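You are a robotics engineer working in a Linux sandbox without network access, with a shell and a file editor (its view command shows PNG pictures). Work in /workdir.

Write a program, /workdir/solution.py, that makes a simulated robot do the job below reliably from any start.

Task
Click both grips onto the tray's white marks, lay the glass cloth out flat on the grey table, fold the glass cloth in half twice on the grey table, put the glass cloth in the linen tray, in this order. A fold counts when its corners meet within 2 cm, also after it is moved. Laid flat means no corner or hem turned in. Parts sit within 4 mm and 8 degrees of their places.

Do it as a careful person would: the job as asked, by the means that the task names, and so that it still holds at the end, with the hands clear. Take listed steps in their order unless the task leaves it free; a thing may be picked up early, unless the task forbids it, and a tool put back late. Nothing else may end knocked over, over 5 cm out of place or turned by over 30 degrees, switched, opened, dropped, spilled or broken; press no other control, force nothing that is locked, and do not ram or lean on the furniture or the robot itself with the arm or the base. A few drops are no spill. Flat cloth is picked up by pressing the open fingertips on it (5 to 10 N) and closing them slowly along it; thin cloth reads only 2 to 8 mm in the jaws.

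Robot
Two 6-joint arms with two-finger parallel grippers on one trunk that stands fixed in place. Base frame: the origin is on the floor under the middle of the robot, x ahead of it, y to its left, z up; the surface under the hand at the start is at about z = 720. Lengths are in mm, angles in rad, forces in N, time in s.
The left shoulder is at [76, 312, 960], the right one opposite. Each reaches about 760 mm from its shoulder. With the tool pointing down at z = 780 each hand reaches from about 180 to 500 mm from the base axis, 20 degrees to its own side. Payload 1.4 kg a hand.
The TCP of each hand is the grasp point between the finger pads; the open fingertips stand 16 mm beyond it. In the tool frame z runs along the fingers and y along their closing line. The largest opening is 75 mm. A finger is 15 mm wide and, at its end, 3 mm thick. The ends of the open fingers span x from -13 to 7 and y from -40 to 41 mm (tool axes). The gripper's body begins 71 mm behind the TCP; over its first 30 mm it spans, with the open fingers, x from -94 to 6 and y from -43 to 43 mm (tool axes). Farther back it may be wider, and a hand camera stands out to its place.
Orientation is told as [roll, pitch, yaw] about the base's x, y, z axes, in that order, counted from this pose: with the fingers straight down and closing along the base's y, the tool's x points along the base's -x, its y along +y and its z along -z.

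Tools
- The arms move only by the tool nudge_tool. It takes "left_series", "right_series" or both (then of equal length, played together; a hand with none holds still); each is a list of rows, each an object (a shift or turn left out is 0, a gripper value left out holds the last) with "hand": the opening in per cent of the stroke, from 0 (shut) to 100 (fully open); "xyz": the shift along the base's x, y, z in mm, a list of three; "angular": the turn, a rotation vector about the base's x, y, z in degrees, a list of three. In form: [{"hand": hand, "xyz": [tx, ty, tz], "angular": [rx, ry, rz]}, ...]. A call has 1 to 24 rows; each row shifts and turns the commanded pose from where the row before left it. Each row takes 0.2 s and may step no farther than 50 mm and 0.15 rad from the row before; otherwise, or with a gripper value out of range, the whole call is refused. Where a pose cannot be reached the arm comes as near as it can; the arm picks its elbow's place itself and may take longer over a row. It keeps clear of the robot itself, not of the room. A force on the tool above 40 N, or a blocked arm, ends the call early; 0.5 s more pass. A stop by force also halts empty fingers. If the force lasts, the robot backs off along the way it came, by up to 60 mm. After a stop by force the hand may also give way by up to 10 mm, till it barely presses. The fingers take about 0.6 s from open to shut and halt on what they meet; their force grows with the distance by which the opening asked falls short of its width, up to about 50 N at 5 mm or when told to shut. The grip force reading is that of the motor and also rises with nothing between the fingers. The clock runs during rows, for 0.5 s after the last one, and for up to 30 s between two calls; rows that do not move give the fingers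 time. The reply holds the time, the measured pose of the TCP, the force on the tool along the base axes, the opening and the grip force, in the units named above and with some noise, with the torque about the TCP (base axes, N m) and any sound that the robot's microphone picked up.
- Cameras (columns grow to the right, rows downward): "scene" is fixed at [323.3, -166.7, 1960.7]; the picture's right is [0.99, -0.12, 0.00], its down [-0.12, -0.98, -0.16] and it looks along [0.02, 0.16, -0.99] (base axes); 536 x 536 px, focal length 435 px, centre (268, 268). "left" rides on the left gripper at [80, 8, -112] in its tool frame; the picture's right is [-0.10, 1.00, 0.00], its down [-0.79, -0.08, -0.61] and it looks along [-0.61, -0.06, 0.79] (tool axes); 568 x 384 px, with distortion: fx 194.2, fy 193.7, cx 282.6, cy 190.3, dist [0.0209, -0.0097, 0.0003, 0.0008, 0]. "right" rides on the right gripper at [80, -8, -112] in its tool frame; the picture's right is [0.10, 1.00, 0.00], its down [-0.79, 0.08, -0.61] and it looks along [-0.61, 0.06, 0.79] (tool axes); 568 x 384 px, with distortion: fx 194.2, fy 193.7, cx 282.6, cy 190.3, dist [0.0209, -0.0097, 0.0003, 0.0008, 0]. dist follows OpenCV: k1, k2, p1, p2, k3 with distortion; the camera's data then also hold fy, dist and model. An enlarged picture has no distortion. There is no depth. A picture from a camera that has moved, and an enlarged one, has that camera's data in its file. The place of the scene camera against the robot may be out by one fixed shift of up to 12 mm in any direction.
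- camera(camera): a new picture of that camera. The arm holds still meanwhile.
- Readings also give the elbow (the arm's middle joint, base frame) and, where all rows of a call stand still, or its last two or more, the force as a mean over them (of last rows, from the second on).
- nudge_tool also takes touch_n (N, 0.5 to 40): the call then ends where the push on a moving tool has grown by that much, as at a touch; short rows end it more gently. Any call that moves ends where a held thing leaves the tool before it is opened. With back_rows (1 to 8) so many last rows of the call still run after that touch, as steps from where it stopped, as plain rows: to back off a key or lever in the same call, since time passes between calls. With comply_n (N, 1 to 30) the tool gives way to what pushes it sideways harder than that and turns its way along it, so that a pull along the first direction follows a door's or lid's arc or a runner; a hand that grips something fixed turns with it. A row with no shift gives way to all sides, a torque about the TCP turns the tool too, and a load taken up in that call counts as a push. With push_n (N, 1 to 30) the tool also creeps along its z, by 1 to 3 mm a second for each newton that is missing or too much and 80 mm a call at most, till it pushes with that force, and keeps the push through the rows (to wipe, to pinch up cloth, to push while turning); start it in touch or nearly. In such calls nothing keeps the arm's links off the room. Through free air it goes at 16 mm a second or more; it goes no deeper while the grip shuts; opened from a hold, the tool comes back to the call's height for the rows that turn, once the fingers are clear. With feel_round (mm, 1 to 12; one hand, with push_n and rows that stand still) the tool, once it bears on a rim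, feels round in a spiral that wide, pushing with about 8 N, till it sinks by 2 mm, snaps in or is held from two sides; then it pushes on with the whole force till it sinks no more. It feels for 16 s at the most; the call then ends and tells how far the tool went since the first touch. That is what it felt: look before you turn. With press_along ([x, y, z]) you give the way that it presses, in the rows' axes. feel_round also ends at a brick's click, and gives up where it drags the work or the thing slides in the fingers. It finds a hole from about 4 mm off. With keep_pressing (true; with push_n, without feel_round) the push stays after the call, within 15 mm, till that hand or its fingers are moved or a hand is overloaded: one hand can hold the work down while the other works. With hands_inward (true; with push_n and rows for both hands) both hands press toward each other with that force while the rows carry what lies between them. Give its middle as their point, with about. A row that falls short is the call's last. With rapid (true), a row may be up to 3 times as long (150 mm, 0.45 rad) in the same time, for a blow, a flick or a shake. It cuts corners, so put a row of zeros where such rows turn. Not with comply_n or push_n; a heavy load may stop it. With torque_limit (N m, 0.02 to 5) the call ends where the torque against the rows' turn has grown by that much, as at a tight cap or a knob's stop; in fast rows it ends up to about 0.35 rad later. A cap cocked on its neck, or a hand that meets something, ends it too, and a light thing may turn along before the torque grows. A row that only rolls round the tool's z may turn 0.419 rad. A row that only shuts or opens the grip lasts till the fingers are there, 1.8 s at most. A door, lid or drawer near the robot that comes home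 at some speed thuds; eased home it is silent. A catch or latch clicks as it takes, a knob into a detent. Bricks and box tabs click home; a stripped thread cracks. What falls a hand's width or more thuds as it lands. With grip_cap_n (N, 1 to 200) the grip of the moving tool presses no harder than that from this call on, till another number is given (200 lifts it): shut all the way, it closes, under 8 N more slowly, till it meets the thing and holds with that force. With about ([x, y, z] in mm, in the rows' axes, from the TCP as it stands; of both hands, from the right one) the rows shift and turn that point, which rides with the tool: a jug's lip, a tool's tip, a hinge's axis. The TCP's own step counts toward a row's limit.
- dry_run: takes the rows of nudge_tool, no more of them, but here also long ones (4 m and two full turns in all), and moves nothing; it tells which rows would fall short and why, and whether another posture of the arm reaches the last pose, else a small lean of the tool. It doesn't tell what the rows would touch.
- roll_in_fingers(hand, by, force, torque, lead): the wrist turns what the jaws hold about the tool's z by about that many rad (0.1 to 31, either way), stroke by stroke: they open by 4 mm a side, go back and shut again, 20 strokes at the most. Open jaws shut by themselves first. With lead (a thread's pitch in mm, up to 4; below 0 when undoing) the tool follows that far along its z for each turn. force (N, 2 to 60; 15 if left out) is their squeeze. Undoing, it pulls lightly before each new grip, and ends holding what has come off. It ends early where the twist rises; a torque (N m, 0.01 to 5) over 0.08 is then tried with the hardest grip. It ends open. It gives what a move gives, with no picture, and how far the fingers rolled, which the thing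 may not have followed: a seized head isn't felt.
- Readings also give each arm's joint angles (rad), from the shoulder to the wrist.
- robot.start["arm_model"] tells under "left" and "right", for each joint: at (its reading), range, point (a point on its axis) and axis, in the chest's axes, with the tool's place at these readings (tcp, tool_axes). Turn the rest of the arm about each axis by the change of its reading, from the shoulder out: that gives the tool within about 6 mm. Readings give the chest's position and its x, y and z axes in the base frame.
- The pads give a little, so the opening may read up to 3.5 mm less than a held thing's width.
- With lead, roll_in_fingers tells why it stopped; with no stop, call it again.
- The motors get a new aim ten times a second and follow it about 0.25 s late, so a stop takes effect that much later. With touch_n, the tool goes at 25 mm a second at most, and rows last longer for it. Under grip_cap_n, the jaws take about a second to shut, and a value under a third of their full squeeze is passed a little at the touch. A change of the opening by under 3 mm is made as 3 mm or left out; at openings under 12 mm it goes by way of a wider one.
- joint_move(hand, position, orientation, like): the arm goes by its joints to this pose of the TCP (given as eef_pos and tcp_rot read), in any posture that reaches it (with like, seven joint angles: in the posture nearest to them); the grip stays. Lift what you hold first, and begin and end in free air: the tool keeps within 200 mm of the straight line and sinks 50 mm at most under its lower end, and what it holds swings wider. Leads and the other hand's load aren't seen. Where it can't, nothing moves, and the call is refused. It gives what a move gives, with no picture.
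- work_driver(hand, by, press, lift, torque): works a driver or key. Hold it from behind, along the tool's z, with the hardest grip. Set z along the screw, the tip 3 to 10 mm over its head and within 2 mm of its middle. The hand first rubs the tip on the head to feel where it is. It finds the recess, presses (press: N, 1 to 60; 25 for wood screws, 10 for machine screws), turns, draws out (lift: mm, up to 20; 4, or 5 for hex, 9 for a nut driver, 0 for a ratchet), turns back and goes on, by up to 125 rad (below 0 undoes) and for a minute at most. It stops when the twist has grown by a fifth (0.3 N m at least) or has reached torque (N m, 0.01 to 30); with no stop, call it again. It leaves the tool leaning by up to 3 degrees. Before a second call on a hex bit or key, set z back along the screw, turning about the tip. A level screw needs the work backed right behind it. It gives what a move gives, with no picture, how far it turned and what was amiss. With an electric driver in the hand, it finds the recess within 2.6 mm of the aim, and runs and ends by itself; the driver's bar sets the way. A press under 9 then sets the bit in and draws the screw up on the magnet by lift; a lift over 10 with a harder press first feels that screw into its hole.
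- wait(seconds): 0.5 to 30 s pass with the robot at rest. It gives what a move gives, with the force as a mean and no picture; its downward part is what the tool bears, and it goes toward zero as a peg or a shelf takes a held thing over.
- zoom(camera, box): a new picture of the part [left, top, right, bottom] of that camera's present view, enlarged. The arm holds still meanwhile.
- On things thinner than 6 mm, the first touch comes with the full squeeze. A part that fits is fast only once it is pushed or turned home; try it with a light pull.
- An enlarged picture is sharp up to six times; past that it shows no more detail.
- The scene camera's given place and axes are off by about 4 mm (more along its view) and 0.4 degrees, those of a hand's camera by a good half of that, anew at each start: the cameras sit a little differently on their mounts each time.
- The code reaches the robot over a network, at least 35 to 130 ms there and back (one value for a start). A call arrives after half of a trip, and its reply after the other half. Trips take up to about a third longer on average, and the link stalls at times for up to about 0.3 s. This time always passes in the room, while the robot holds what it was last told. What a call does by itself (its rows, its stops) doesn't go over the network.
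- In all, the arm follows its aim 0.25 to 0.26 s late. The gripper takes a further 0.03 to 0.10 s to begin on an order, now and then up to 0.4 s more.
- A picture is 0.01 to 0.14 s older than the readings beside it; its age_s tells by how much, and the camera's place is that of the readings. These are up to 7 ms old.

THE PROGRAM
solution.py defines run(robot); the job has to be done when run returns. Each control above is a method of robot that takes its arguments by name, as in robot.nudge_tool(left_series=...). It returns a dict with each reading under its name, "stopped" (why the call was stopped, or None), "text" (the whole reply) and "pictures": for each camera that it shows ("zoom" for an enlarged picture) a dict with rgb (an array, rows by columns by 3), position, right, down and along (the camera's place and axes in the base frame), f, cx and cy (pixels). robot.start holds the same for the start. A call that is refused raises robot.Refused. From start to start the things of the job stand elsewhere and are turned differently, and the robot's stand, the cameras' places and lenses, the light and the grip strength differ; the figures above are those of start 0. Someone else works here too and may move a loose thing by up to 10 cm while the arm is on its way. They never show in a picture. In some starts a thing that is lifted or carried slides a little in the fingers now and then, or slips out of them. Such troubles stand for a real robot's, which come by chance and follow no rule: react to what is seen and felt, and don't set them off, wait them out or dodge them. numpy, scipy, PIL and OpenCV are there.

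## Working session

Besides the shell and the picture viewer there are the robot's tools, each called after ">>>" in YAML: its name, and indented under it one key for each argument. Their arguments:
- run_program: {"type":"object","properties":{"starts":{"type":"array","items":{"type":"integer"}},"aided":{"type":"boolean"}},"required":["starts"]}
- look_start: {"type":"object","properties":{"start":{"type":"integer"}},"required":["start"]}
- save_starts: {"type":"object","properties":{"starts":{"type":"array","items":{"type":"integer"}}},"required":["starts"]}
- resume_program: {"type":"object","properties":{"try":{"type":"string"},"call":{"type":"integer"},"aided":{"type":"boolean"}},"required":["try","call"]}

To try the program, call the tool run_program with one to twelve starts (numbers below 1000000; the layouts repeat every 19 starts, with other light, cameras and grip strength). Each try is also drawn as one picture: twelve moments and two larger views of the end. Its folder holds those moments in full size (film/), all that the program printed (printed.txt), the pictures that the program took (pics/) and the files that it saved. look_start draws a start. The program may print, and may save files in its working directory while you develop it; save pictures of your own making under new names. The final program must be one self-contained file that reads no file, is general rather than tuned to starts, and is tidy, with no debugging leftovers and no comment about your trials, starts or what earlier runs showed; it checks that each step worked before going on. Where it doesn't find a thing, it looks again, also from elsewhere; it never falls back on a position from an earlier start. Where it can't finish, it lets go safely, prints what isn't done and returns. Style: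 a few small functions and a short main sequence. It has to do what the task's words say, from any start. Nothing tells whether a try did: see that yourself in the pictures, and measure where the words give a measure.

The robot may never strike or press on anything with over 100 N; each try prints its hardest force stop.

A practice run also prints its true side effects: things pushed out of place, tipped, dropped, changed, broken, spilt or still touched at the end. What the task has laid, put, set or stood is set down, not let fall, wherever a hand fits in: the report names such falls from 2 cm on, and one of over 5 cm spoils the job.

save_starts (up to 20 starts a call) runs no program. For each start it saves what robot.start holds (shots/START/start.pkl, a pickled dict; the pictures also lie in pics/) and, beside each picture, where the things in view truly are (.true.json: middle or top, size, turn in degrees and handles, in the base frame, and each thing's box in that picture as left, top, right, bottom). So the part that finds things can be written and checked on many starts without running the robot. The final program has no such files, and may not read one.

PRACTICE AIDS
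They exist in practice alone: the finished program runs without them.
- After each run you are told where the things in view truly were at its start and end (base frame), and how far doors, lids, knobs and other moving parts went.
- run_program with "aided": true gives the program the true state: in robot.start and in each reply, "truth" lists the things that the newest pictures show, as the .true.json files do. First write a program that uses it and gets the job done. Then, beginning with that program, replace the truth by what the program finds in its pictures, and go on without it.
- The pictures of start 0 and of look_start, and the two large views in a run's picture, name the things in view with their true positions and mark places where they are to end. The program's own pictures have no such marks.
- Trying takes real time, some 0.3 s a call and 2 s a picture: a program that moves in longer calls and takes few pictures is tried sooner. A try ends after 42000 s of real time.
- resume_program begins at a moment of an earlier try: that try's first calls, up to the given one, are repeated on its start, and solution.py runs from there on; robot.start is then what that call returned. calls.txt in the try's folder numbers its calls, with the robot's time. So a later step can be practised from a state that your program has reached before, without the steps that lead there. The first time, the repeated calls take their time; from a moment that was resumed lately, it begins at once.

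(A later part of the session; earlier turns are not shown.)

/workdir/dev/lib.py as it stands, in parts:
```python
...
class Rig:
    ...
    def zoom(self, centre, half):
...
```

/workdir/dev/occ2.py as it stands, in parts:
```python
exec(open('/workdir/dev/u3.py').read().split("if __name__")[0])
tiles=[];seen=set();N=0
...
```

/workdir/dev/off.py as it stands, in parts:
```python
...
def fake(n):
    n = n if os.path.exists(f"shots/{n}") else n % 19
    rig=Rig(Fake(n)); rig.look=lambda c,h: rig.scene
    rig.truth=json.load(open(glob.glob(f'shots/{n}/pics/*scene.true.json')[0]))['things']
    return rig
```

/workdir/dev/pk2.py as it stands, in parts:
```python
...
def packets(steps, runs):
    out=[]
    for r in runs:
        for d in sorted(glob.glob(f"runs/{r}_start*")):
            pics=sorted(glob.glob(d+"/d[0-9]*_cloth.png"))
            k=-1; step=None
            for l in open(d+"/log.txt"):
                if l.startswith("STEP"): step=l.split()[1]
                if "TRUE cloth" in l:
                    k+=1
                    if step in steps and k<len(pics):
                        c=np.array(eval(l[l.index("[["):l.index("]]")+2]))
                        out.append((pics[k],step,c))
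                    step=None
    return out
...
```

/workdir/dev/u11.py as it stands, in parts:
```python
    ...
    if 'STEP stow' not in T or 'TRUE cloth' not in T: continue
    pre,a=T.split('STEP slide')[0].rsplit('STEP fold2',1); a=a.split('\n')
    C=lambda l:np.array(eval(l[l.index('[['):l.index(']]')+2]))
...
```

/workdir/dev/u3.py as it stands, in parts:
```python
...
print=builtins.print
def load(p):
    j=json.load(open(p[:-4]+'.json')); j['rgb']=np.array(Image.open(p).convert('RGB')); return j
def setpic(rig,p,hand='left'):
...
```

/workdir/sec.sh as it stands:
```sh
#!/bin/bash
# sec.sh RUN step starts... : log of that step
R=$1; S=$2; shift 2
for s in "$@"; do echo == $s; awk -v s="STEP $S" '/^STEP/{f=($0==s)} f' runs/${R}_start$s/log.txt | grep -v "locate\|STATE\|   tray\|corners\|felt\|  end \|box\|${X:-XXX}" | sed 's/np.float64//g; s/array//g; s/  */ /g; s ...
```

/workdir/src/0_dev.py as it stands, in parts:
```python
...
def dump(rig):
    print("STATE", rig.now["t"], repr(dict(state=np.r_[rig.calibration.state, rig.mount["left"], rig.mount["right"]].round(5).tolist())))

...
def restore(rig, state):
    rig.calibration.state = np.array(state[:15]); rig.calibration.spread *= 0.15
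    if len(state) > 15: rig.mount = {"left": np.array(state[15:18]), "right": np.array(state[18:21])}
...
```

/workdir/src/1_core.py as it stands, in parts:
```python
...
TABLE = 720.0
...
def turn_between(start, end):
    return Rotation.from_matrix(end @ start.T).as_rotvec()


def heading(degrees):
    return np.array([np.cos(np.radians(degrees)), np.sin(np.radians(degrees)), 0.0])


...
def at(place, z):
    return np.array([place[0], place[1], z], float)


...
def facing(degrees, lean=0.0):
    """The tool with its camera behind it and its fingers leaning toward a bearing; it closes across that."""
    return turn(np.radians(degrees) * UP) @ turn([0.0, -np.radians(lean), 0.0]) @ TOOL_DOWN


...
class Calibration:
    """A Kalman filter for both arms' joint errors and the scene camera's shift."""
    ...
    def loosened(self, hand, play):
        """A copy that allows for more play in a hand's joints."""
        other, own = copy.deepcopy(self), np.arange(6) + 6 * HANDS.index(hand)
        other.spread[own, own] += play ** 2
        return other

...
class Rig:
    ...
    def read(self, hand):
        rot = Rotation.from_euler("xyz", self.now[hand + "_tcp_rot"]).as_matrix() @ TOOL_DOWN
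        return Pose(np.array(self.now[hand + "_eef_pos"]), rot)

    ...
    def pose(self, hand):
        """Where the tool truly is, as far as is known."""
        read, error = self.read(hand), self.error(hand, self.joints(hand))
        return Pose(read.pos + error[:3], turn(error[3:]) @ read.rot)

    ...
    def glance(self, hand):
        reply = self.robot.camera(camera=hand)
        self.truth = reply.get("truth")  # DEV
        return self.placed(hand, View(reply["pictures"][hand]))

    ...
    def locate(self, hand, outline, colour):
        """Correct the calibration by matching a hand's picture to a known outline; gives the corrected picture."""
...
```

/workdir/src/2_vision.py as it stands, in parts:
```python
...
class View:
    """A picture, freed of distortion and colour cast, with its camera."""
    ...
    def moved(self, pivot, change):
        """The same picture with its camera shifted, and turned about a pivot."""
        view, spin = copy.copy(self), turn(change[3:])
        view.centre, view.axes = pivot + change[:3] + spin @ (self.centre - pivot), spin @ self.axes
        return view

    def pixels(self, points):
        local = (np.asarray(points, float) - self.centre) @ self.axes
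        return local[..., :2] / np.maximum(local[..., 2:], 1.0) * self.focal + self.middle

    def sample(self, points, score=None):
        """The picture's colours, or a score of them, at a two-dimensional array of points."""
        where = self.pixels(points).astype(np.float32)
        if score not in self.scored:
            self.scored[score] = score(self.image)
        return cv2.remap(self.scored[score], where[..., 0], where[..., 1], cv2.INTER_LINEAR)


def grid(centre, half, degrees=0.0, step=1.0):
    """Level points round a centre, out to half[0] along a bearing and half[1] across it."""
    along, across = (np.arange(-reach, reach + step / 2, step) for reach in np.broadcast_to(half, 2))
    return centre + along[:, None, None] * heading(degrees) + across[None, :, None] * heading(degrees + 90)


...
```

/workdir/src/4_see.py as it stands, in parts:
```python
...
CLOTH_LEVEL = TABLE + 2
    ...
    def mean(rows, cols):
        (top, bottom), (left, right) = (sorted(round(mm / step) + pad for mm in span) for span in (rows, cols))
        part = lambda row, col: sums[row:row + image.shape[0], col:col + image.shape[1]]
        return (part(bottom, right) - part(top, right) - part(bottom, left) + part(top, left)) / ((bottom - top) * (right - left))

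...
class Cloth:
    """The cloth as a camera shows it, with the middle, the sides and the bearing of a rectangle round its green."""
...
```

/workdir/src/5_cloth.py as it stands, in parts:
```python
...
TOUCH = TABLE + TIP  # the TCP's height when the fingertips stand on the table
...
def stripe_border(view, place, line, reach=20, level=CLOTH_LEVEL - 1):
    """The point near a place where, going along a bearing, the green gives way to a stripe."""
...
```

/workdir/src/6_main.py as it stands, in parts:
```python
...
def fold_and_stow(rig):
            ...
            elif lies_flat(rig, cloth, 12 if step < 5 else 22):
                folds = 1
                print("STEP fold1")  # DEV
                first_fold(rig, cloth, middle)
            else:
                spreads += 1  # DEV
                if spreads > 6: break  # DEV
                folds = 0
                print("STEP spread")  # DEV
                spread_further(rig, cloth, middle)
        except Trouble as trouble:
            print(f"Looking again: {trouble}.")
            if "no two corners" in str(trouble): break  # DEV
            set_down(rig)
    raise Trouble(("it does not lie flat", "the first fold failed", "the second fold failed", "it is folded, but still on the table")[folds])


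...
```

```bash
cd /workdir && python3 dev/u12.py 177 185 187 | cut -c1-200; ls -d runs/18[0-9]* | sed 's/_start.*//' | uniq -c
```

```text
177_start105 all [18.1 18.6 18.6 13.6] four [13.9 16.3 17.1 11.1]
177_start106 all [17.9 21.4 21.4 78.8] four [17.9 21.4 20.9 78.8]
177_start107 all [16.5 15.5 15.3  8.2] four [11.  12.2 11.7  7.5]
177_start108 all [17.4 17.5 18.5 12.7] four [16.9 17.1 17.1 12.6]
177_start109 all [13.9 14.  13.5 11.2] four [11.2 12.8 12.2 11.2]
177_start110 all [13.9 13.3 13.7 14.1] four [13.3 13.  13.  14.1]
177_start111 all [23.3 33.6 34.9 24.7] four [18.5 30.7 31.9 22.5]
177_start113 all [15.6 18.5 17.3  9.1] four [11.4 18.3 16.4  7.1]
185_start103 all [12.2  9.3 12.2 10.5] four [10.8  8.6 10.6 10.5]
185_start104 all [16.5 14.2 14.9 14.3] four [15.  14.2 14.9 14.3]
185_start112 all [22.8 26.6 24.5 20.5] four [18.4 25.9 23.9 16.6]
185_start114 all [18.2 17.2 17.5  9.1] four [13.5 16.1 15.3  9.1]
185_start115 all [17.4 15.6 16.4 10.7] four [11.9 13.5 13.6  8.8]
185_start116 all [22.4 22.9 21.8 16.4] four [17.9 19.2 18.1 14.9]
185_start117 all [14.3 12.4 11.2 17.3] four [14.3 10.6 10.5 13.9]
185_start118 all [17.3 17.1 17.7 18.1] four [17.3 17.1 15.3 18.1]
185_start119 all [18.5 12.4 17.2 17.7] four [15.9 11.4 17.2 17.7]
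185_start500 all [13.4 13.2 14.  24.8] four [10.3 11.  11.  24.8]
185_start506 all [18.4 17.2 17.6 13.3] four [13.3 15.5 15.9  8.8]
185_start511 all [11.2 12.4 11.9 11.2] four [10.1  9.3 10.5  8.8]
187_start128 all [18.  17.  17.5 21.6] four [15.1 13.  17.  20.5]
187_start129 all [18.3 18.9 18.5 11.5] four [12.7 18.5 18.5  8.3]
187_start130 all [17.5 14.  14.4 13. ] four [15.6 14.  14.4 13. ]
187_start131 all [13.7 15.3 15.1 20.6] four [12.8 14.1 14.9 15.6]
187_start132 all [18.4 14.2 14.5 12. ] four [13.5 11.4 11.4 12. ]
187_start133 all [15.8 14.1 14.5 11.2] four [13.9 12.2 11.6 11.2]
187_start134 all [14.6 19.  16.6 10.7] four [11.9 19.  16.6 10.7]
187_start135 all [21.9 21.6 21.6 15.3] four [15.6 19.6 18.6  8.9]
187_start136 all [16.5 15.3 15.3 16. ] four [16.5 15.3 15.3 16. ]
187_start137 all [25.3 29.2 32.  88.8] four [17.7 22.7 26.4 88.8]
187_start138 all [19.5 18.2 20.1 17.3] four [12.7 12.4 14.5 13.4]
mean
[[-9.9  3.8 -3.8  8.1  3.9  3.6]
 [-9.5  4.4 -3.8 10.8  2.5  9.1]
 [-9.5  4.3 -4.  10.4  2.1 10.5]
 [-9.7  1.6 -7.4  4.6 -3.3  1.7]]
sd
[[3.6 1.6 5.6 5.1 5.8 5.2]
 [3.7 2.5 6.  6.7 6.4 8.1]
 [3.5 2.5 5.5 6.  5.9 6.6]
 [4.2 4.3 5.7 5.7 6.5 6.5]]
-2 [(-6, 0.26), (-4, 0.22), (-2, 0.21), (0, 0.24), (2, 0.28)]
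0 [(-6, 0.28), (-4, 0.24), (-2, 0.23), (0, 0.25), (2, 0.3)]
2 [(-6, 0.3), (-4, 0.28), (-2, 0.27), (0, 0.28), (2, 0.33)]
4 [(-6, 0.35), (-4, 0.32), (-2, 0.32), (0, 0.33), (2, 0.39)]
      1 runs/180
      1 runs/181
      1 runs/182
      1 runs/183
      1 runs/184
     12 runs/185
     12 runs/186
     12 runs/187
```

```bash
cd /workdir && cat dev/u14.py dev/off.py; ls runs/187_start128 | head -20; ls runs/187_start128/pics | sed -n 1,8p; ./sec.sh 187 fold2 128 | cut -c1-220
```

```text
import glob,sys,os,re
# the last askew picture and the cloth picture after fold 2
out=[]
for a in sys.argv[1:]:
    d='runs/'+a; F=sorted(glob.glob(d+'/d*.png')); T=open(d+'/log.txt').read()
    pre,post=T.rsplit('STEP fold2',1); n=pre.count('TRUE cloth')
    c=[f for f in F if 'cloth' in f][n]; out+=[F[F.index(c)-1],c]
print(*out)
# offline helper: load the sources with a fake robot made from a saved start
import sys,pickle,json,glob,builtins,os
os.chdir('/workdir')
for f in ('1_core','0_dev','2_vision','3_tray','4_see','5_cloth','6_main'): exec(open(f'src/{f}.py').read())
def save(*a): pass
class Fake:
    def __init__(s,n): s.start=pickle.load(open(f'shots/{n}/start.pkl','rb'))
def fake(n):
    n = n if os.path.exists(f"shots/{n}") else n % 19
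    rig=Rig(Fake(n)); rig.look=lambda c,h: rig.scene
    rig.truth=json.load(open(glob.glob(f'shots/{n}/pics/*scene.true.json')[0]))['things']
    return rig
calls.txt
d001_loc_left.png
d002_loc_left.png
d003_loc_left.png
d004_loc_left.png
d005_loc_left.png
d006_loc_left.png
d007_loc_left.png
d008_loc_left.png
d009_loc_left.png
d010_loc_left.png
d011_loc_left.png
d012_loc_right.png
d013_loc_right.png
d014_loc_left.png
d015_cloth.png
d016_close.png
d017_peek.png
d018_cloth.png
d019_close.png
000_left.json
000_left.png
000_right.json
000_right.png
000_scene.json
000_scene.png
003_zoom.json
003_zoom.png
== 128
STEP fold2
 peek pressed [[439, -343, 737]] c0 [354 127 722] 0-3 [ 5 494 -1] 1-2 [ 8 495 0] 0-1 [-12 5 1] 3-2 [-9 6 2]
 peek gathered [[439, -340, 738]] c0 [353 114 722] 0-3 [ -1 494 0] 1-2 [ 3 495 0] 0-1 [-13 4 1] 3-2 [-9 5 1]
 shut [([2.7, 2.7, 3.4])]
 peek pinched [4.6] [[437, -341, 754]] c0 [353 104 722] 0-3 [ -6 485 -2] 1-2 [ -3 486 -1] 0-1 [-13 4 1] 3-2 [-10 5 2]
 LOOSE 168 303
 lower -2.6
 at -76 excess 2.5
 lower -2.4
 at -64 excess -0.5
 lower -4.3
 top stripe [-16.8 -16.2 -15. -13.2 -12.8 -12.5] hand 5.0
 askew -2.2
 T [[353, 106, 722], [366, 100, 721], [355, 95, 730], [348, 100, 722]] 0.25 739.0  [14.4 15.1 11.7 7.8 13.7 18. ] {}
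 rolled 15.0
```

```bash
cd /workdir && awk '/STEP fold2/,/STEP uncurl/' runs/187_start128/log.txt | cut -c1-330; ls runs/187_start128/pics | grep right.png | tail -8; cat runs/187_start128/pics/$(ls runs/187_start128/pics | grep right.json | tail -1); tail -5 runs/187_start128/calls.txt | cut -c1-300; cat dev/u3.py
```

```text
STEP fold2
      end [-6 -5 -6 -7 -7 -7 -7 -7 -6 -1]
   locate#54 right chg [-5.8  2.3 -5.6] [-0.5  1.4 -0.3] err [ 5.5 15.6  3.1] [-1.3  1.8  0.8] sd [0.5 0.7 1. ] [0.3 0.3 0.1] fit 976 / 1316 chi 7.9
   locate#55 right chg [0.4 0.2 1.2] [-0.  -0.1  0.1] err [-0.3 18.4 -4.8] [-1.7  3.3  0.4] sd [0.4 0.3 0.7] [0.2 0.3 0.1] fit 964 / 1238 chi 0.8
      felt [(np.float64(4.0), np.float64(0.67))] [14.1] [array([ 0.5,  0.1, -0.4])]
      felt [(np.float64(0.7), np.float64(0.3))] [16.4] [array([ 0.6,  0. , -0.2])]
   peek pressed [[439, -343, 737]] c0 [354 127 722] 0-3 [  5 494  -1] 1-2 [  8 495   0] 0-1 [-12   5   1] 3-2 [-9  6  2]
   peek gathered [[439, -340, 738]] c0 [353 114 722] 0-3 [ -1 494   0] 1-2 [  3 495   0] 0-1 [-13   4   1] 3-2 [-9  5  1]
      shut [array([2.7, 2.7, 3.4])]
   peek pinched [4.6] [[437, -341, 754]] c0 [353 104 722] 0-3 [ -6 485  -2] 1-2 [ -3 486  -1] 0-1 [-13   4   1] 3-2 [-10   5   2]
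      end [-26 -23 -23 -23 -23 -23 -23 -23 -23 -23]
   locate#59 right chg [ 14.5 -24.5 -14.8] [ 0.1  0.6 -0.5] err [-16.   23.8  -0.4] [-2.1  0.4  0.6] sd [2.7 6.  7.6] [0.7 0.4 0.7] fit 303 / 383 chi 7.8
   LOOSE 168 303
   lower -2.6
      end [ 1  2  2  2  1  1  0  0 -1 -1]
   at -76 excess 2.5
   lower -2.4
      end [-5  0 -1 -1 -1 -2 -2 -3 -3 -3]
   at -64 excess -0.5
   lower -4.3
      top stripe [-16.8 -16.2 -15.  -13.2 -12.8 -12.5] hand 5.0
   askew -2.2
   tray [619.5 304.9] 0.13 [([626.0, 296.0, 740.0], 0.0)]
   TRUE cloth [[353, 106, 722], [366, 100, 721], [355, 95, 730], [348, 100, 722]] 0.25 739.0 01,12,23,30,02,13: [14.4 15.1 11.7  7.8 13.7 18. ] {}
STATE 354.7 {'state': [0.00411, -0.00166, 0.00775, -0.02219, 0.03698, 0.00718, -0.00596, 0.05075, -0.02822, 0.01058, 0.01523, -0.01154, -3.91432, 4.80367, 1.31821, 0.64648, -2.09832, 0.37755, -0.6416, 0.7523, -0.38576]}
   box [433.  -10.5 722. ] [247. 164.] 0.0 folds 2 edge 429.369805540589
   rolled 15.0
STEP uncurl
381_right.png
387_right.png
391_right.png
396_right.png
402_right.png
403_right.png
406_right.png
410_right.png
{"position": [324.7, 53.7, 853.3], "right": [-0.0973, 0.9952, 0.0156], "down": [0.5934, 0.0455, 0.8037], "along": [0.799, 0.0874, -0.595], "f": 194.2, "cx": 282.6, "cy": 190.3, "fy": 193.7, "dist": [0.0209, -0.0097, 0.0003, 0.0008, 0], "model": "radial", "age_s": 0.051}489 474.9 s nudge_tool
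490 475.0 s zoom
491 475.1 s zoom
492 475.4 s zoom
493 475.5 s zoom
exec(open('/workdir/dev/off.py').read())
from PIL import Image
print=builtins.print
def load(p):
    j=json.load(open(p[:-4]+'.json')); j['rgb']=np.array(Image.open(p).convert('RGB')); return j
def setpic(rig,p,hand='left'):
    j=load(p); s=1 if hand=='left' else -1
    A=np.array([j['right'],j['down'],j['along']]).T
    p0=rig.robot.start['pictures'][hand]; A0=np.array([p0['right'],p0['down'],p0['along']]).T
    now=rig.now; rig.now=rig.robot.start; r0=rig.read(hand); rig.now=dict(now)
    rot=A@A0.T@r0.rot; pos=np.array(j['position'])-rot@r0.rot.T@(np.array(p0['position'])-r0.pos)
    u,_,vt=np.linalg.svd(rot); rot=u@vt
    rig.now[hand+'_eef_pos']=pos; rig.now[hand+'_tcp_rot']=Rotation.from_matrix(rot@TOOL_DOWN).as_euler('xyz')
    q=np.zeros(7); q[rig.arms[hand].real]=rig.arms[hand].solve(Pose(pos,rot))[0]; rig.now[hand+'_joint angles']=q
    rig.robot.camera=lambda camera: {'pictures':{hand:j}}
if __name__=='__main__':
    P=sorted(glob.glob('runs/178_start511/pics/*left.png'))[1:]
    rig=fake(300)
    T=[Tray(np.array(c),y,(-1,1)) for c,y in (((403.8,375.2),-.95),((412.4,374.5),-.48),((431.5,378.8),1.81))]
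    for p,t,w in zip(P,[T[0],T[1],T[2],T[2],T[2],T[2]._replace(bare=(1,))],(34,34,60,60,13,13)):
        setpic(rig,p); rig.now['left_grip_width']=w; t0=time.process_time(); v=rig.locate('left',t.outline,yellowness); print(time.process_time()-t0)
    P=sorted(glob.glob('runs/178_start500/pics/*left.png'))[1:]
    rig=fake(300); t=Tray(np.array([410.6,368.4]),-.51,(1,))
    for p,w in zip(P[7:10],(60,60,13)):
        setpic(rig,p); rig.now['left_grip_width']=w; v=rig.locate('left',t.outline,yellowness)
    print(held_middle(v,rig.pose('left')))
```

```bash
cd /workdir && cat > dev/v1.py <<'EOF'
import re
exec(open('/workdir/dev/u3.py').read().split("if __name__")[0])
num=lambda s:[float(x) for x in re.findall(r'-?\d+\.?\d*(?:e-?\d+)?',s)]
C=lambda l:np.array(eval(l[l.index('[['):l.index(']]')+2]),float)
def case(d, back=1):
    T=open(d+'/log.txt').read()
    if 'STEP uncurl' not in T or 'TRUE cloth' not in T or T.count('STEP fold2')!=1: return
    pre,a=T.split('STEP fold2'); a,post=a.split('STEP ',1); a=a.split('\n')
    if 'STEP spread' in post or 'SEARCH' in post: return
    rig=fake(300)
    st=eval([l for l in a if l.startswith('STATE')][0].split(' ',2)[2])['state']; restore(rig,st)
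    P=sorted(glob.glob(d+'/pics/*right.png'))
    rig.robot.start=dict(rig.robot.start)
    setpic(rig,P[-back],'right')
    line=num([l for l in pre.split('\n') if l.startswith('   box')][-1])[5]
    c=C([l for l in a if 'TRUE cloth' in l][0]); cu=C([l for l in T.split('STEP slide')[0].split('\n') if 'TRUE cloth' in l][-1]); cf=C([l for l in T.split('\n') if 'TRUE cloth' in l][-1])
    top=[num(l) for l in a if 'top stripe' in l]
    return dict(name=d[5:],view=rig.glance('right'),pose=rig.pose('right'),line=line,c=c,cu=cu,cf=cf,top=top,log=a)
def cases(runs):
    return [k for r in runs for d in sorted(glob.glob(f'runs/{r}_start*')) if (k:=case(d))]
if __name__=='__main__':
    K=cases(sys.argv[1:]); tiles=[]
    K.sort(key=lambda k:(k['cu'][2]-k['cu'][0])@heading(k['line']))
    for k in K:
        p=grid(at(k['pose'].pos,TABLE+3)-50*heading(k['line'])-50*heading(k['line']+90),(65,130),k['line'],0.6)
        im=np.ascontiguousarray(np.clip(k['view'].sample(p)[::-1,::-1,::-1],0,255).astype(np.uint8))
        a=heading(k['line']); w=heading(k['line']+90); c=k['cu']
        cv2.putText(im,f"{k['name'][9:]} T {(c[2]-c[0])@a:.0f} {(c[3]-c[0])@a:.0f} L {(k['c'][3]-k['c'][0])@w:.0f}",(5,210),0,0.55,(0,0,255),2); tiles.append(im)
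    while len(tiles)%4: tiles.append(tiles[0]*0)
    cv2.imwrite('v1.png',np.vstack([np.hstack(tiles[i:i+4]) for i in range(0,len(tiles),4)])); print(len(K))
EOF
python3 dev/v1.py 177 185 187
```

```text
30
```

View /workdir/v1.png

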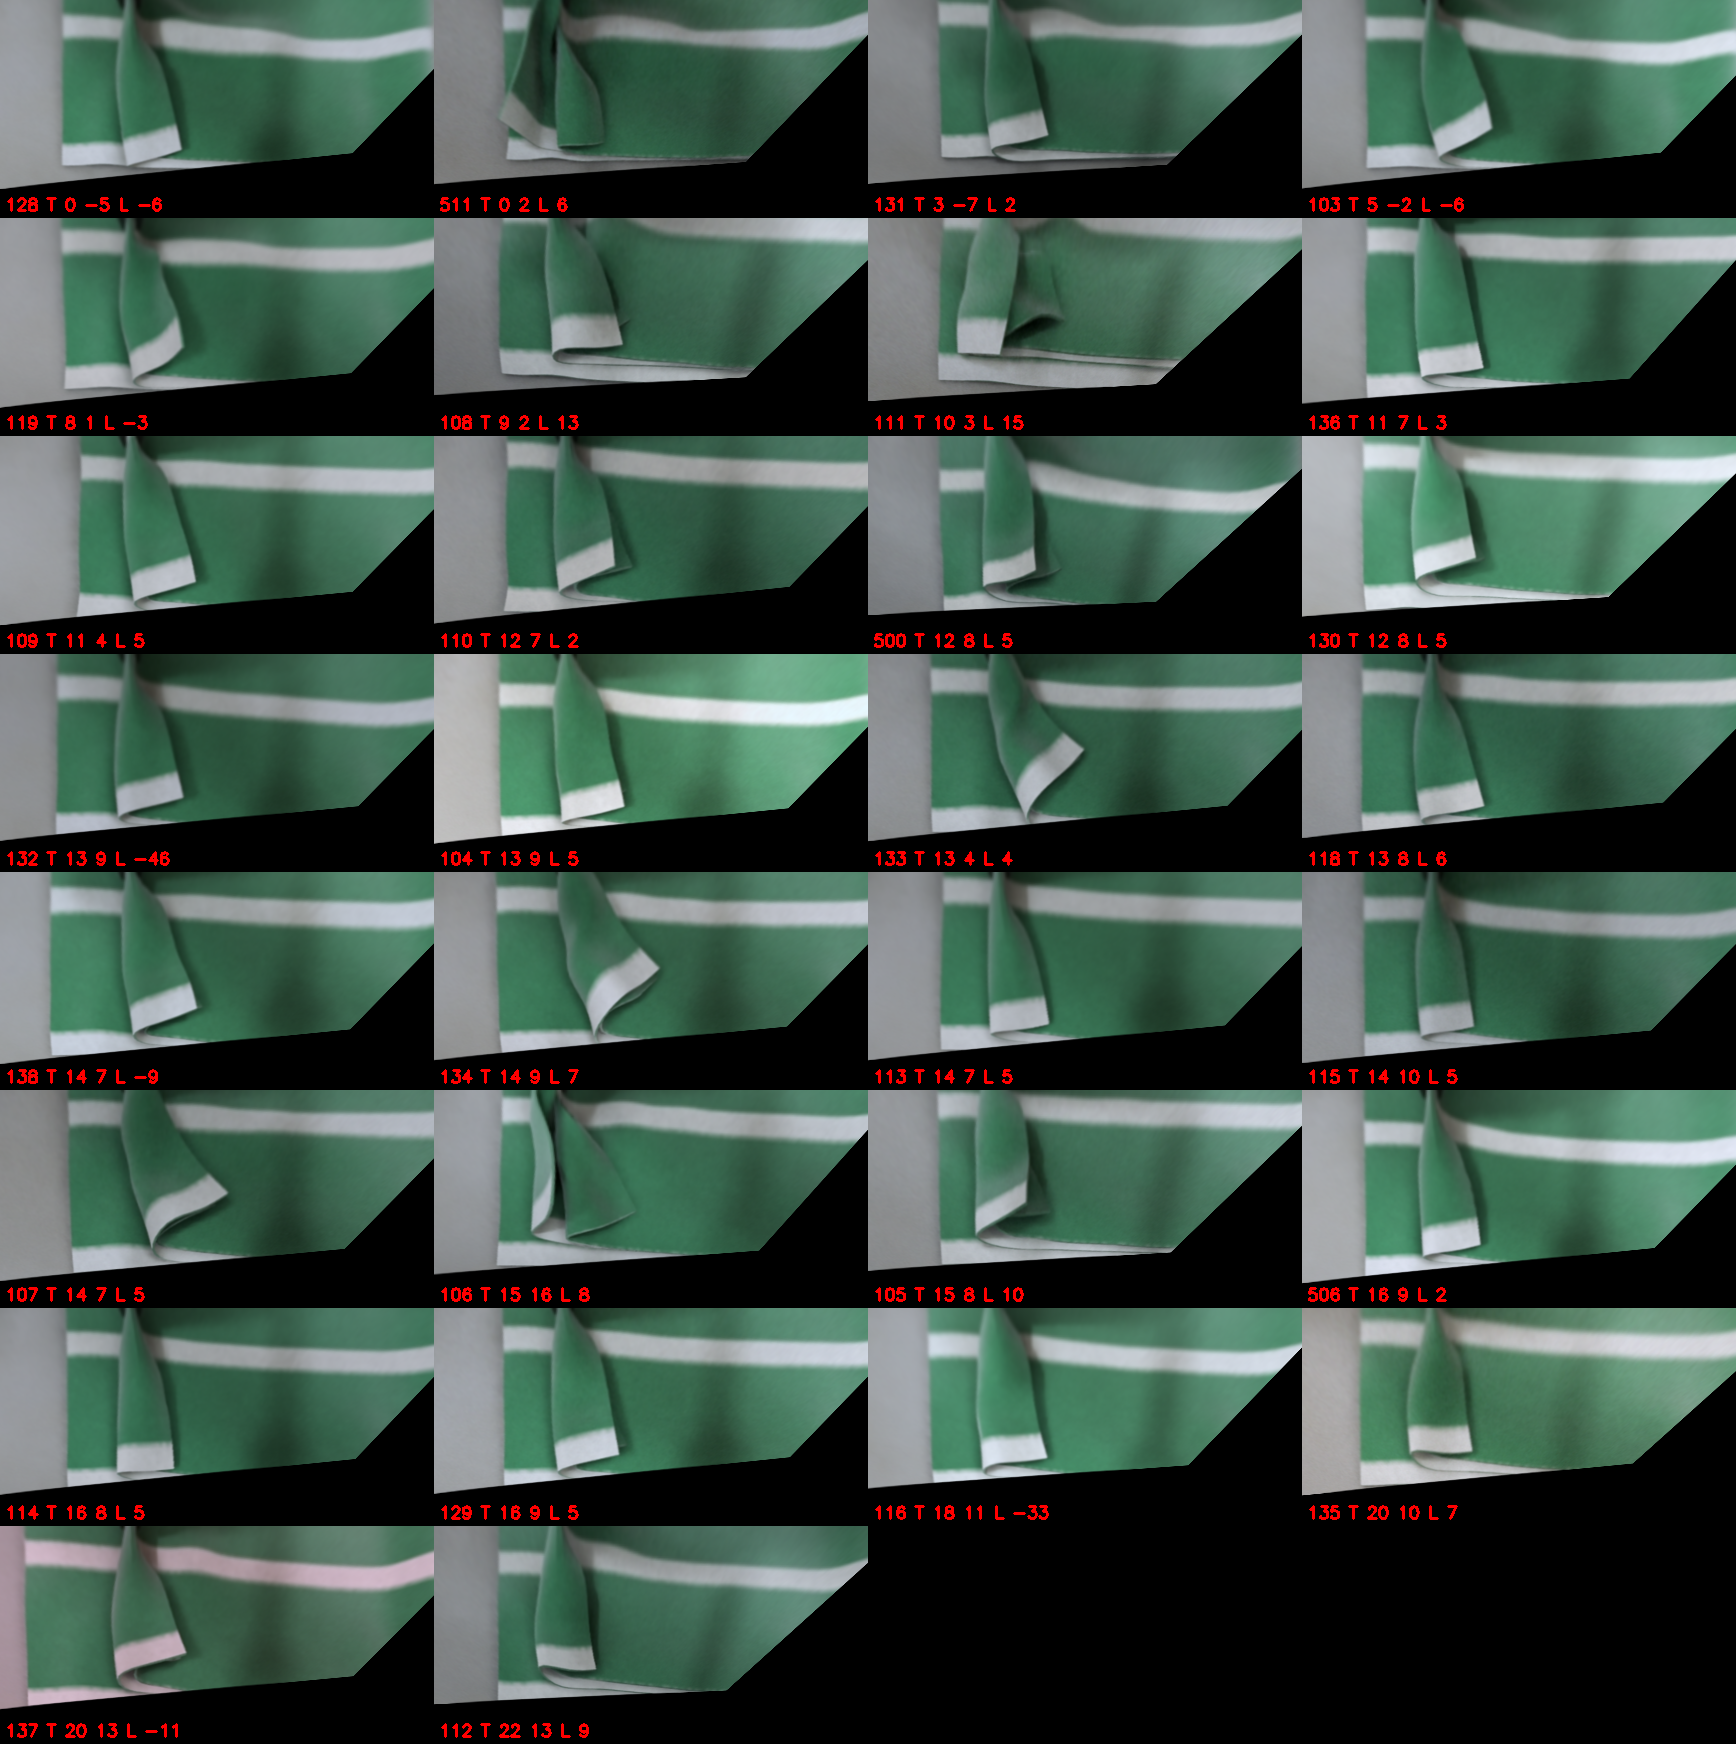

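```bash
cd /workdir && ls runs/187_start128/pics | grep png | awk -F_ '$1>=365 && $1<=425' | tr '\n' ' '; cat > dev/v2.py <<'EOF'
exec(open('/workdir/dev/v1.py').read().split("\nif __name__")[0])
def pics(d):
    T=open(d+'/log.txt').read()
    if 'STEP uncurl' not in T or 'TRUE cloth' not in T or T.count('STEP fold2')!=1: return
    pre,a=T.split('STEP fold2'); a,post=a.split('STEP ',1); a=a.split('\n')
    if 'STEP spread' in post or 'SEARCH' in post: return
    n=sum(l.startswith('   askew') for l in a)
    P=sorted(glob.glob(d+'/pics/*right.png'))[-n-7:]
    names=['held','pressed','gathered','pinched','tray','h80','h57']+[f'low{i}' for i in range(n)]
    k=dict(zip(names,P)); k['low']=P[-1]
    N=lambda p:int(os.path.basename(p)[:3])
    Z=[z for z in sorted(glob.glob(d+'/pics/*zoom.png')) if N(k['pinched'])<N(z)<N(k['tray'])]
    k['far']=Z[-1]; k['strip']=[z for z in sorted(glob.glob(d+'/pics/*zoom.png')) if N(z)<N(k['held'])][-2]
    k['state']=eval([l for l in a if l.startswith('STATE')][0].split(' ',2)[2])['state']
    k['state0']=eval([l for l in pre.split('\n') if l.startswith('STATE')][-1].split(' ',2)[2])['state']
    k['box']=num([l for l in pre.split('\n') if l.startswith('   box')][-1]); k['line']=k['box'][5]
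    k['c0']=C([l for l in pre.split('\n') if 'TRUE cloth' in l][-1])
    k['c']=C([l for l in a if 'TRUE cloth' in l][0]); k['cr']=C([l for l in T.split('STEP uncurl')[0].split('\n') if 'TRUE cloth' in l][-1]); k['cu']=C([l for l in T.split('STEP slide')[0].split('\n') if 'TRUE cloth' in l][-1]); k['cf']=C([l for l in T.split('\n') if 'TRUE cloth' in l][-1])
    k['err']=[num(l.split('err')[1].split('sd')[0]) for l in a if 'locate#' in l]
    k['top']=[num(l) for l in a if 'top stripe' in l]; k['name']=d[5:]; k['n']=n; k['w']=[num(l)[0] for l in a if 'peek pinched' in l][0]
    k['ex']=[num(l) for l in a if 'excess' in l]; k['log']=a
    return k
class End:
    def __init__(s,view,guess,line,length):
        points = grid(at(guess, CLOTH_LEVEL), (50, 110), line+90)
        green = view.sample(points, greenness) > 0
        across = green[:10].mean(0) > 0.8
        last = len(green) - 1 - green[::-1, across].argmax(0)
        s.far=points[int(np.median(last)), 110]
        s.points=grid(s.far,(110,70)); s.green=view.sample(s.points,greenness)
        p,t=Cloth.outline(s,None); keep=(p-s.far)@heading(line+90)>-length
        s.p,s.t=p[keep],t[keep]
        s.lower=stripe_border(view,s.far-20*heading(line+90),line,35)@heading(line)
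    def outline(s,view): return s.p,s.t
if __name__=='__main__':
    import builtins
    K=[k for r in sys.argv[1:] for d in sorted(glob.glob(f'runs/{r}_start*')) if (k:=pics(d))]
    tiles=[]
    def show_fit(rig,hand,view,points,change,after,fitted,seen,before):
        FIT[:]=[change[:3],np.degrees(change[3:]),np.sqrt(np.diag(after))[:3],fitted]
        im=view.image.copy()
        for q in view.pixels(points)[::2]:
            if 0 <= q[0] < im.shape[1] - 1 and 0 <= q[1] < im.shape[0] - 1: im[int(q[1] + 0.5), int(q[0] + 0.5)] = (255, 0, 0)
        tiles.append(np.clip(im[80:,100:400,::-1],0,255).astype(np.uint8))
    FIT=[]
    for k in K:
        rig=fake(300); line=k['line']; a,w=heading(line),heading(line+90)
        restore(rig,np.r_[np.zeros(15),k['state'][15:]]); setpic(rig,k['pressed'],'right'); r=rig.read('right')
        e=k['err'][1]; ch=np.r_[0,0,TOUCH+1-r.pos[2],np.radians(e[3:])]
        v=rig.glance('right').moved(r.pos,ch)
        k['H']=(stripe_border(v,r.pos+6*w,line,35)-r.pos)@a
        pts=grid(at(r.pos-35*a,TABLE+1),(40,5),line+90,.25); g=(v.sample(pts,greenness)>0).mean(1)>.5; k['E']=(pts[g.argmax(),20]-r.pos)@w
        rig=fake(300); restore(rig,k['state']); rig.now['right_grip_width']=4.
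        rig.calibration=rig.calibration.loosened('right',Calibration.FIRST*.5)
        end=End(View(load(k['far'])),at(k['box'][:2],0)+(k['box'][3]/2-10)*w,line,55)
        out=[]
        for nm in ('h80','h57','low'):
            setpic(rig,k[nm],'right')
            try: rig.locate('right',end.outline,greenness)
            except Trouble: print('fail',nm)
            p=rig.pose('right'); k[nm+'p']=np.array([p.pos@a-end.lower,(p.pos-end.far)@w,p.pos[2]-TOUCH]); k[nm+'r']=np.degrees(turn_between(facing(line,15),p.rot)); out+=[nm,FIT[0],FIT[3]]
        c=k['cu']; k['T']=(c[2]-c[0])@a; k['T3']=(c[3]-c[0])@a; k['L']=(k['cr'][3]-k['cr'][0])@w
        print(k['name'],'held',round(k['H'],1),'end',round(k['E'],1),*out,'low',k['lowp'],k['lowr'],'pred',round(k['lowp'][0]+k['H'],1),'T',round(k['T']),round(k['T3']),'L',round(k['L']))
    pickle.dump(K,open('v2.pkl','wb'))
    tiles=tiles[:24]
    cv2.imwrite('v2.png',np.vstack([np.hstack(tiles[i:i+6]) for i in range(0,len(tiles),6)]))
EOF
python3 dev/v2.py 177 185 187 2>&1 | cut -c1-230
```

```text
367_zoom.png 368_zoom.png 369_zoom.png 370_zoom.png 371_zoom.png 375_right.png 377_right.png 381_right.png 386_zoom.png 387_right.png 390_zoom.png 391_right.png 395_zoom.png 396_right.png 397_zoom.png 398_zoom.png 402_right.png 403_right.png 405_zoom.png 406_right.png 408_zoom.png 410_right.png 415_zoom.png 416_zoom.png 417_zoom.png 418_zoom.png 419_zoom.png 423_left.png 425_left.png 177_start105 held -5.3 end -17.3 h80 [-0.3  1.4 -3.1] 297 h57 [-1.   0.2 -0.8] 302 low [ 1.  -1.6 -0.4] 232 low [  5.3 -35.9  14. ] [  7.5 -10.4  -1.1] pred 0.0 T 15 8 L 10
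177_start106 held -1.0 end -15.0 h80 [ 4.6  1.5 -2.9] 301 h57 [ 1.1 -0.6 -1.6] 310 low [ 6.  -1.8  0.6] 287 low [  7.2 -37.8  13.5] [ 7.6 -1.1  0.4] pred 6.2 T 15 16 L 8
177_start107 held -5.3 end -14.5 h80 [ 0.1  1.8 -3.6] 321 h57 [ 0.1 -1.  -1.3] 353 low [-1.  -2.  -0.4] 315 low [  9.6 -37.   11.1] [ 0.4  0.1 -1.3] pred 4.4 T 14 7 L 5
   LOOSE 125 251
177_start108 held 1.2 end -16.8 h80 [ 4.5 -1.   1.2] 264 h57 [ 1.4 -2.3 -0.5] 236 low [ 14.6   5.3 -11.8] 251 low [  0.5 -35.1   9.3] [ 10.3 -10.8   1.3] pred 1.7 T 9 2 L 13
177_start109 held -9.2 end -16.5 h80 [ 1.7  0.5 -0.3] 300 h57 [ 1.3 -0.4 -0.4] 338 low [-0.2 -1.7 -0.4] 275 low [ 12.  -31.2  12.8] [-0.1 -0.5  0.6] pred 2.8 T 11 4 L 5
177_start110 held -1.7 end -17.8 h80 [ 6.1  0.7 -4.6] 314 h57 [ 2.5 -2.1 -1.1] 327 low [ 2.1 -2.4 -0.9] 269 low [  9.7 -33.    7.8] [-0.5 -0.9  1. ] pred 8.0 T 12 7 L 2
177_start111 held -7.2 end -15.8 h80 [ 3.3  0.6 -3. ] 274 h57 [ 0.3 -0.6 -0.3] 259 low [-2.4 -2.1 -1.2] 169 low [ -5.3 -33.2  11.7] [  6.5 -15.9  -0.7] pred -12.5 T 10 3 L 15
   LOOSE 195 239
177_start113 held -3.0 end -17.8 h80 [ 0.9  2.7 -2.2] 284 h57 [ 2.5 -1.4 -1. ] 306 low [ 2.9  0.2 -2.6] 239 low [  9.  -31.8  10.4] [-0.6 -1.8  1.5] pred 6.0 T 14 7 L 5
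185_start103 held -2.7 end -15.7 h80 [-1.   1.3  4.1] 272 h57 [ 0.8 -0.7  1.4] 258 low [0.9 0.6 1.8] 241 low [  0.6 -45.2  24.6] [ 0.5 -0.  -0.1] pred -2.1 T 5 -2 L -6
185_start104 held -5.7 end -16.5 h80 [1.5 3.2 1.7] 305 h57 [ 1.2 -1.1  0.5] 320 low [0.5 1.2 1.2] 285 low [ 12.1 -43.   19.9] [ 0.6 -0.6  0. ] pred 6.3 T 13 9 L 5
185_start112 held -2.5 end -17.0 h80 [-4.   1.6  4.4] 269 h57 [-1.1 -0.   0.1] 257 low [-1.6 -1.3 -1.6] 155 low [  6.4 -45.3  18.7] [  7.3 -14.4  -1.1] pred 3.9 T 22 13 L 9
185_start114 held -4.2 end -17.5 h80 [-0.8  4.3  1.5] 303 h57 [-0.1  0.3  0.3] 295 low [-0.9  0.2 -0.7] 266 low [ 11.7 -41.3  17.2] [ 1.3  0.6 -0.1] pred 7.5 T 16 8 L 5
185_start115 held -3.0 end -18.5 h80 [-1.7  2.7  2.3] 266 h57 [-0.9  0.3  0.4] 273 low [-2.7 -0.3 -1. ] 277 low [ 11.7 -44.6  17.9] [ 0.5  0.7 -0.6] pred 8.7 T 14 10 L 5
185_start116 held -6.5 end -17.0 h80 [-3.4  3.4  1.8] 278 h57 [-1.2  0.3  0.3] 280 low [-4.2 -0.9 -1.2] 249 low [ 12.7 -44.7  20.7] [ 7.2 -4.4 -0.3] pred 6.2 T 18 11 L 14
185_start118 held -2.3 end -14.2 h80 [-4.1  5.2  0.5] 274 h57 [-1.5  0.5 -0.2] 275 low [-3.4 -2.6 -1.9] 267 low [ 10.3 -43.4  14. ] [ 0.1  1.2 -0.4] pred 8.1 T 13 8 L 6
185_start119 held -1.7 end -15.5 h80 [ 0.5  4.1 -0.4] 285 h57 [ 0.4 -0.8 -0.3] 281 low [0.7 1.5 1.1] 224 low [  4.  -42.9  14.8] [ 0.6  0.3 -0.3] pred 2.2 T 8 1 L -3
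   LOOSE 207 280
185_start500 held -4.7 end -17.0 h80 [-7.  -2.7 11.1] 280 h57 [-1.9  1.   0.7] 279 low [-0.9  0.7 -0.5] 241 low [  4.5 -43.   25.8] [  6.6 -13.9  -1.9] pred -0.2 T 12 8 L 5
185_start506 held -1.8 end -17.7 h80 [-1.9  3.   3.6] 277 h57 [-1.6  0.2  0.2] 270 low [-2.1 -0.6 -0.3] 274 low [ 13.8 -44.7  20.1] [ 0.2  0.7 -0. ] pred 12.1 T 16 9 L 2
   LOOSE 100 117
185_start511 held -3.0 end -16.0 h80 [-3.1  2.2  3.9] 303 h57 [-0.7  0.5  0.9] 257 low [ 7.2  2.5 -1.9] 117 low [  4.8 -42.   15.9] [ 9.  -5.3 -1.1] pred 1.8 T 0 2 L 6
187_start128 held -2.5 end -13.0 h80 [0.8 1.3 4.8] 286 h57 [ 1.1 -0.2  1.6] 263 low [0.9 1.1 1.8] 236 low [ -0.9 -46.6  23.2] [ 0.8 -0.4  0.3] pred -3.4 T 0 -5 L -6
187_start129 held -4.8 end -15.0 h80 [-0.8  3.2  0.3] 283 h57 [-0.5  0.4 -0.4] 292 low [-0.9 -0.5 -1.7] 260 low [ 12.  -37.7  14. ] [0.5 0.2 0.3] pred 7.2 T 16 9 L 5
187_start130 held 2.8 end -16.5 h80 [ 0.4  5.5 -2.4] 324 h57 [0.5 0.4 0.3] 320 low [0.5 0.4 0.2] 278 low [  4.7 -43.9  13.9] [ 7.6 -9.6 -0.8] pred 7.4 T 12 8 L 5
187_start131 held 0.3 end -18.2 h80 [-3.1  2.4  3.3] 275 h57 [0.  0.2 0.8] 270 low [-0.6  0.6  0.1] 210 low [ -7.1 -40.8  17.8] [ 7.3 -9.6 -0.7] pred -6.9 T 3 -7 L 2
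187_start132 held -2.5 end -14.2 h80 [4.4 4.  0.3] 308 h57 [ 1.6 -0.7 -0.2] 303 low [ 2.6 -0.6  0.2] 299 low [ 10.2 -46.4  16.5] [ 0.8 -0.8  0.3] pred 7.7 T 13 9 L 3
187_start133 held -4.0 end -15.0 h80 [-3.6  3.8  1.7] 276 h57 [-1.2  0.6  0.1] 284 low [-2.8 -1.8 -1.2] 261 low [  7.  -42.6  16.8] [ 0.2  0.9 -0.1] pred 3.0 T 13 4 L 4
187_start134 held -0.3 end -17.7 h80 [-4.   2.6 -0.4] 269 h57 [-2.4  2.  -1. ] 294 low [-0.3 -5.1 -1.2] 293 low [ 10.4 -41.2  14.5] [ 0.   0.8 -0.1] pred 10.1 T 14 9 L 7
187_start135 held -3.5 end -16.2 h80 [-2.1  2.5  0.8] 277 h57 [-0.8 -0.3 -0.2] 279 low [-2.6 -1.8 -1.5] 246 low [  7.8 -44.3  16.1] [ 0.2 -9.2 -0.2] pred 4.3 T 20 10 L 7
187_start136 held -8.2 end -15.7 h80 [ 0.2  1.2 -3.4] 298 h57 [-0.7 -0.6 -1. ] 328 low [-3.1 -3.6 -2.2] 253 low [ 10.7 -39.1  12.6] [ 6.7  0.9 -0.6] pred 2.4 T 11 7 L 3
   LOOSE 171 282
187_start137 held -3.5 end -13.7 h80 [  7.4 -20.   -4.4] 282 h57 [ 0.9 -1.6 -1. ] 286 low [ 1.8 -2.5  0.5] 284 low [ 12.9 -58.3  12.6] [-2.2 -1.8 -1.1] pred 9.4 T 20 13 L -11
187_start138 held -9.0 end -13.5 h80 [ 3.8 -6.9 -3.4] 314 h57 [ 1.7 -0.4 -0.6] 341 low [ 5.6 -3.1 -0.1] 329 low [ 12.1 -46.5  12.2] [-0.7 -0.8  0.1] pred 3.1 T 14 7 L -9
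```

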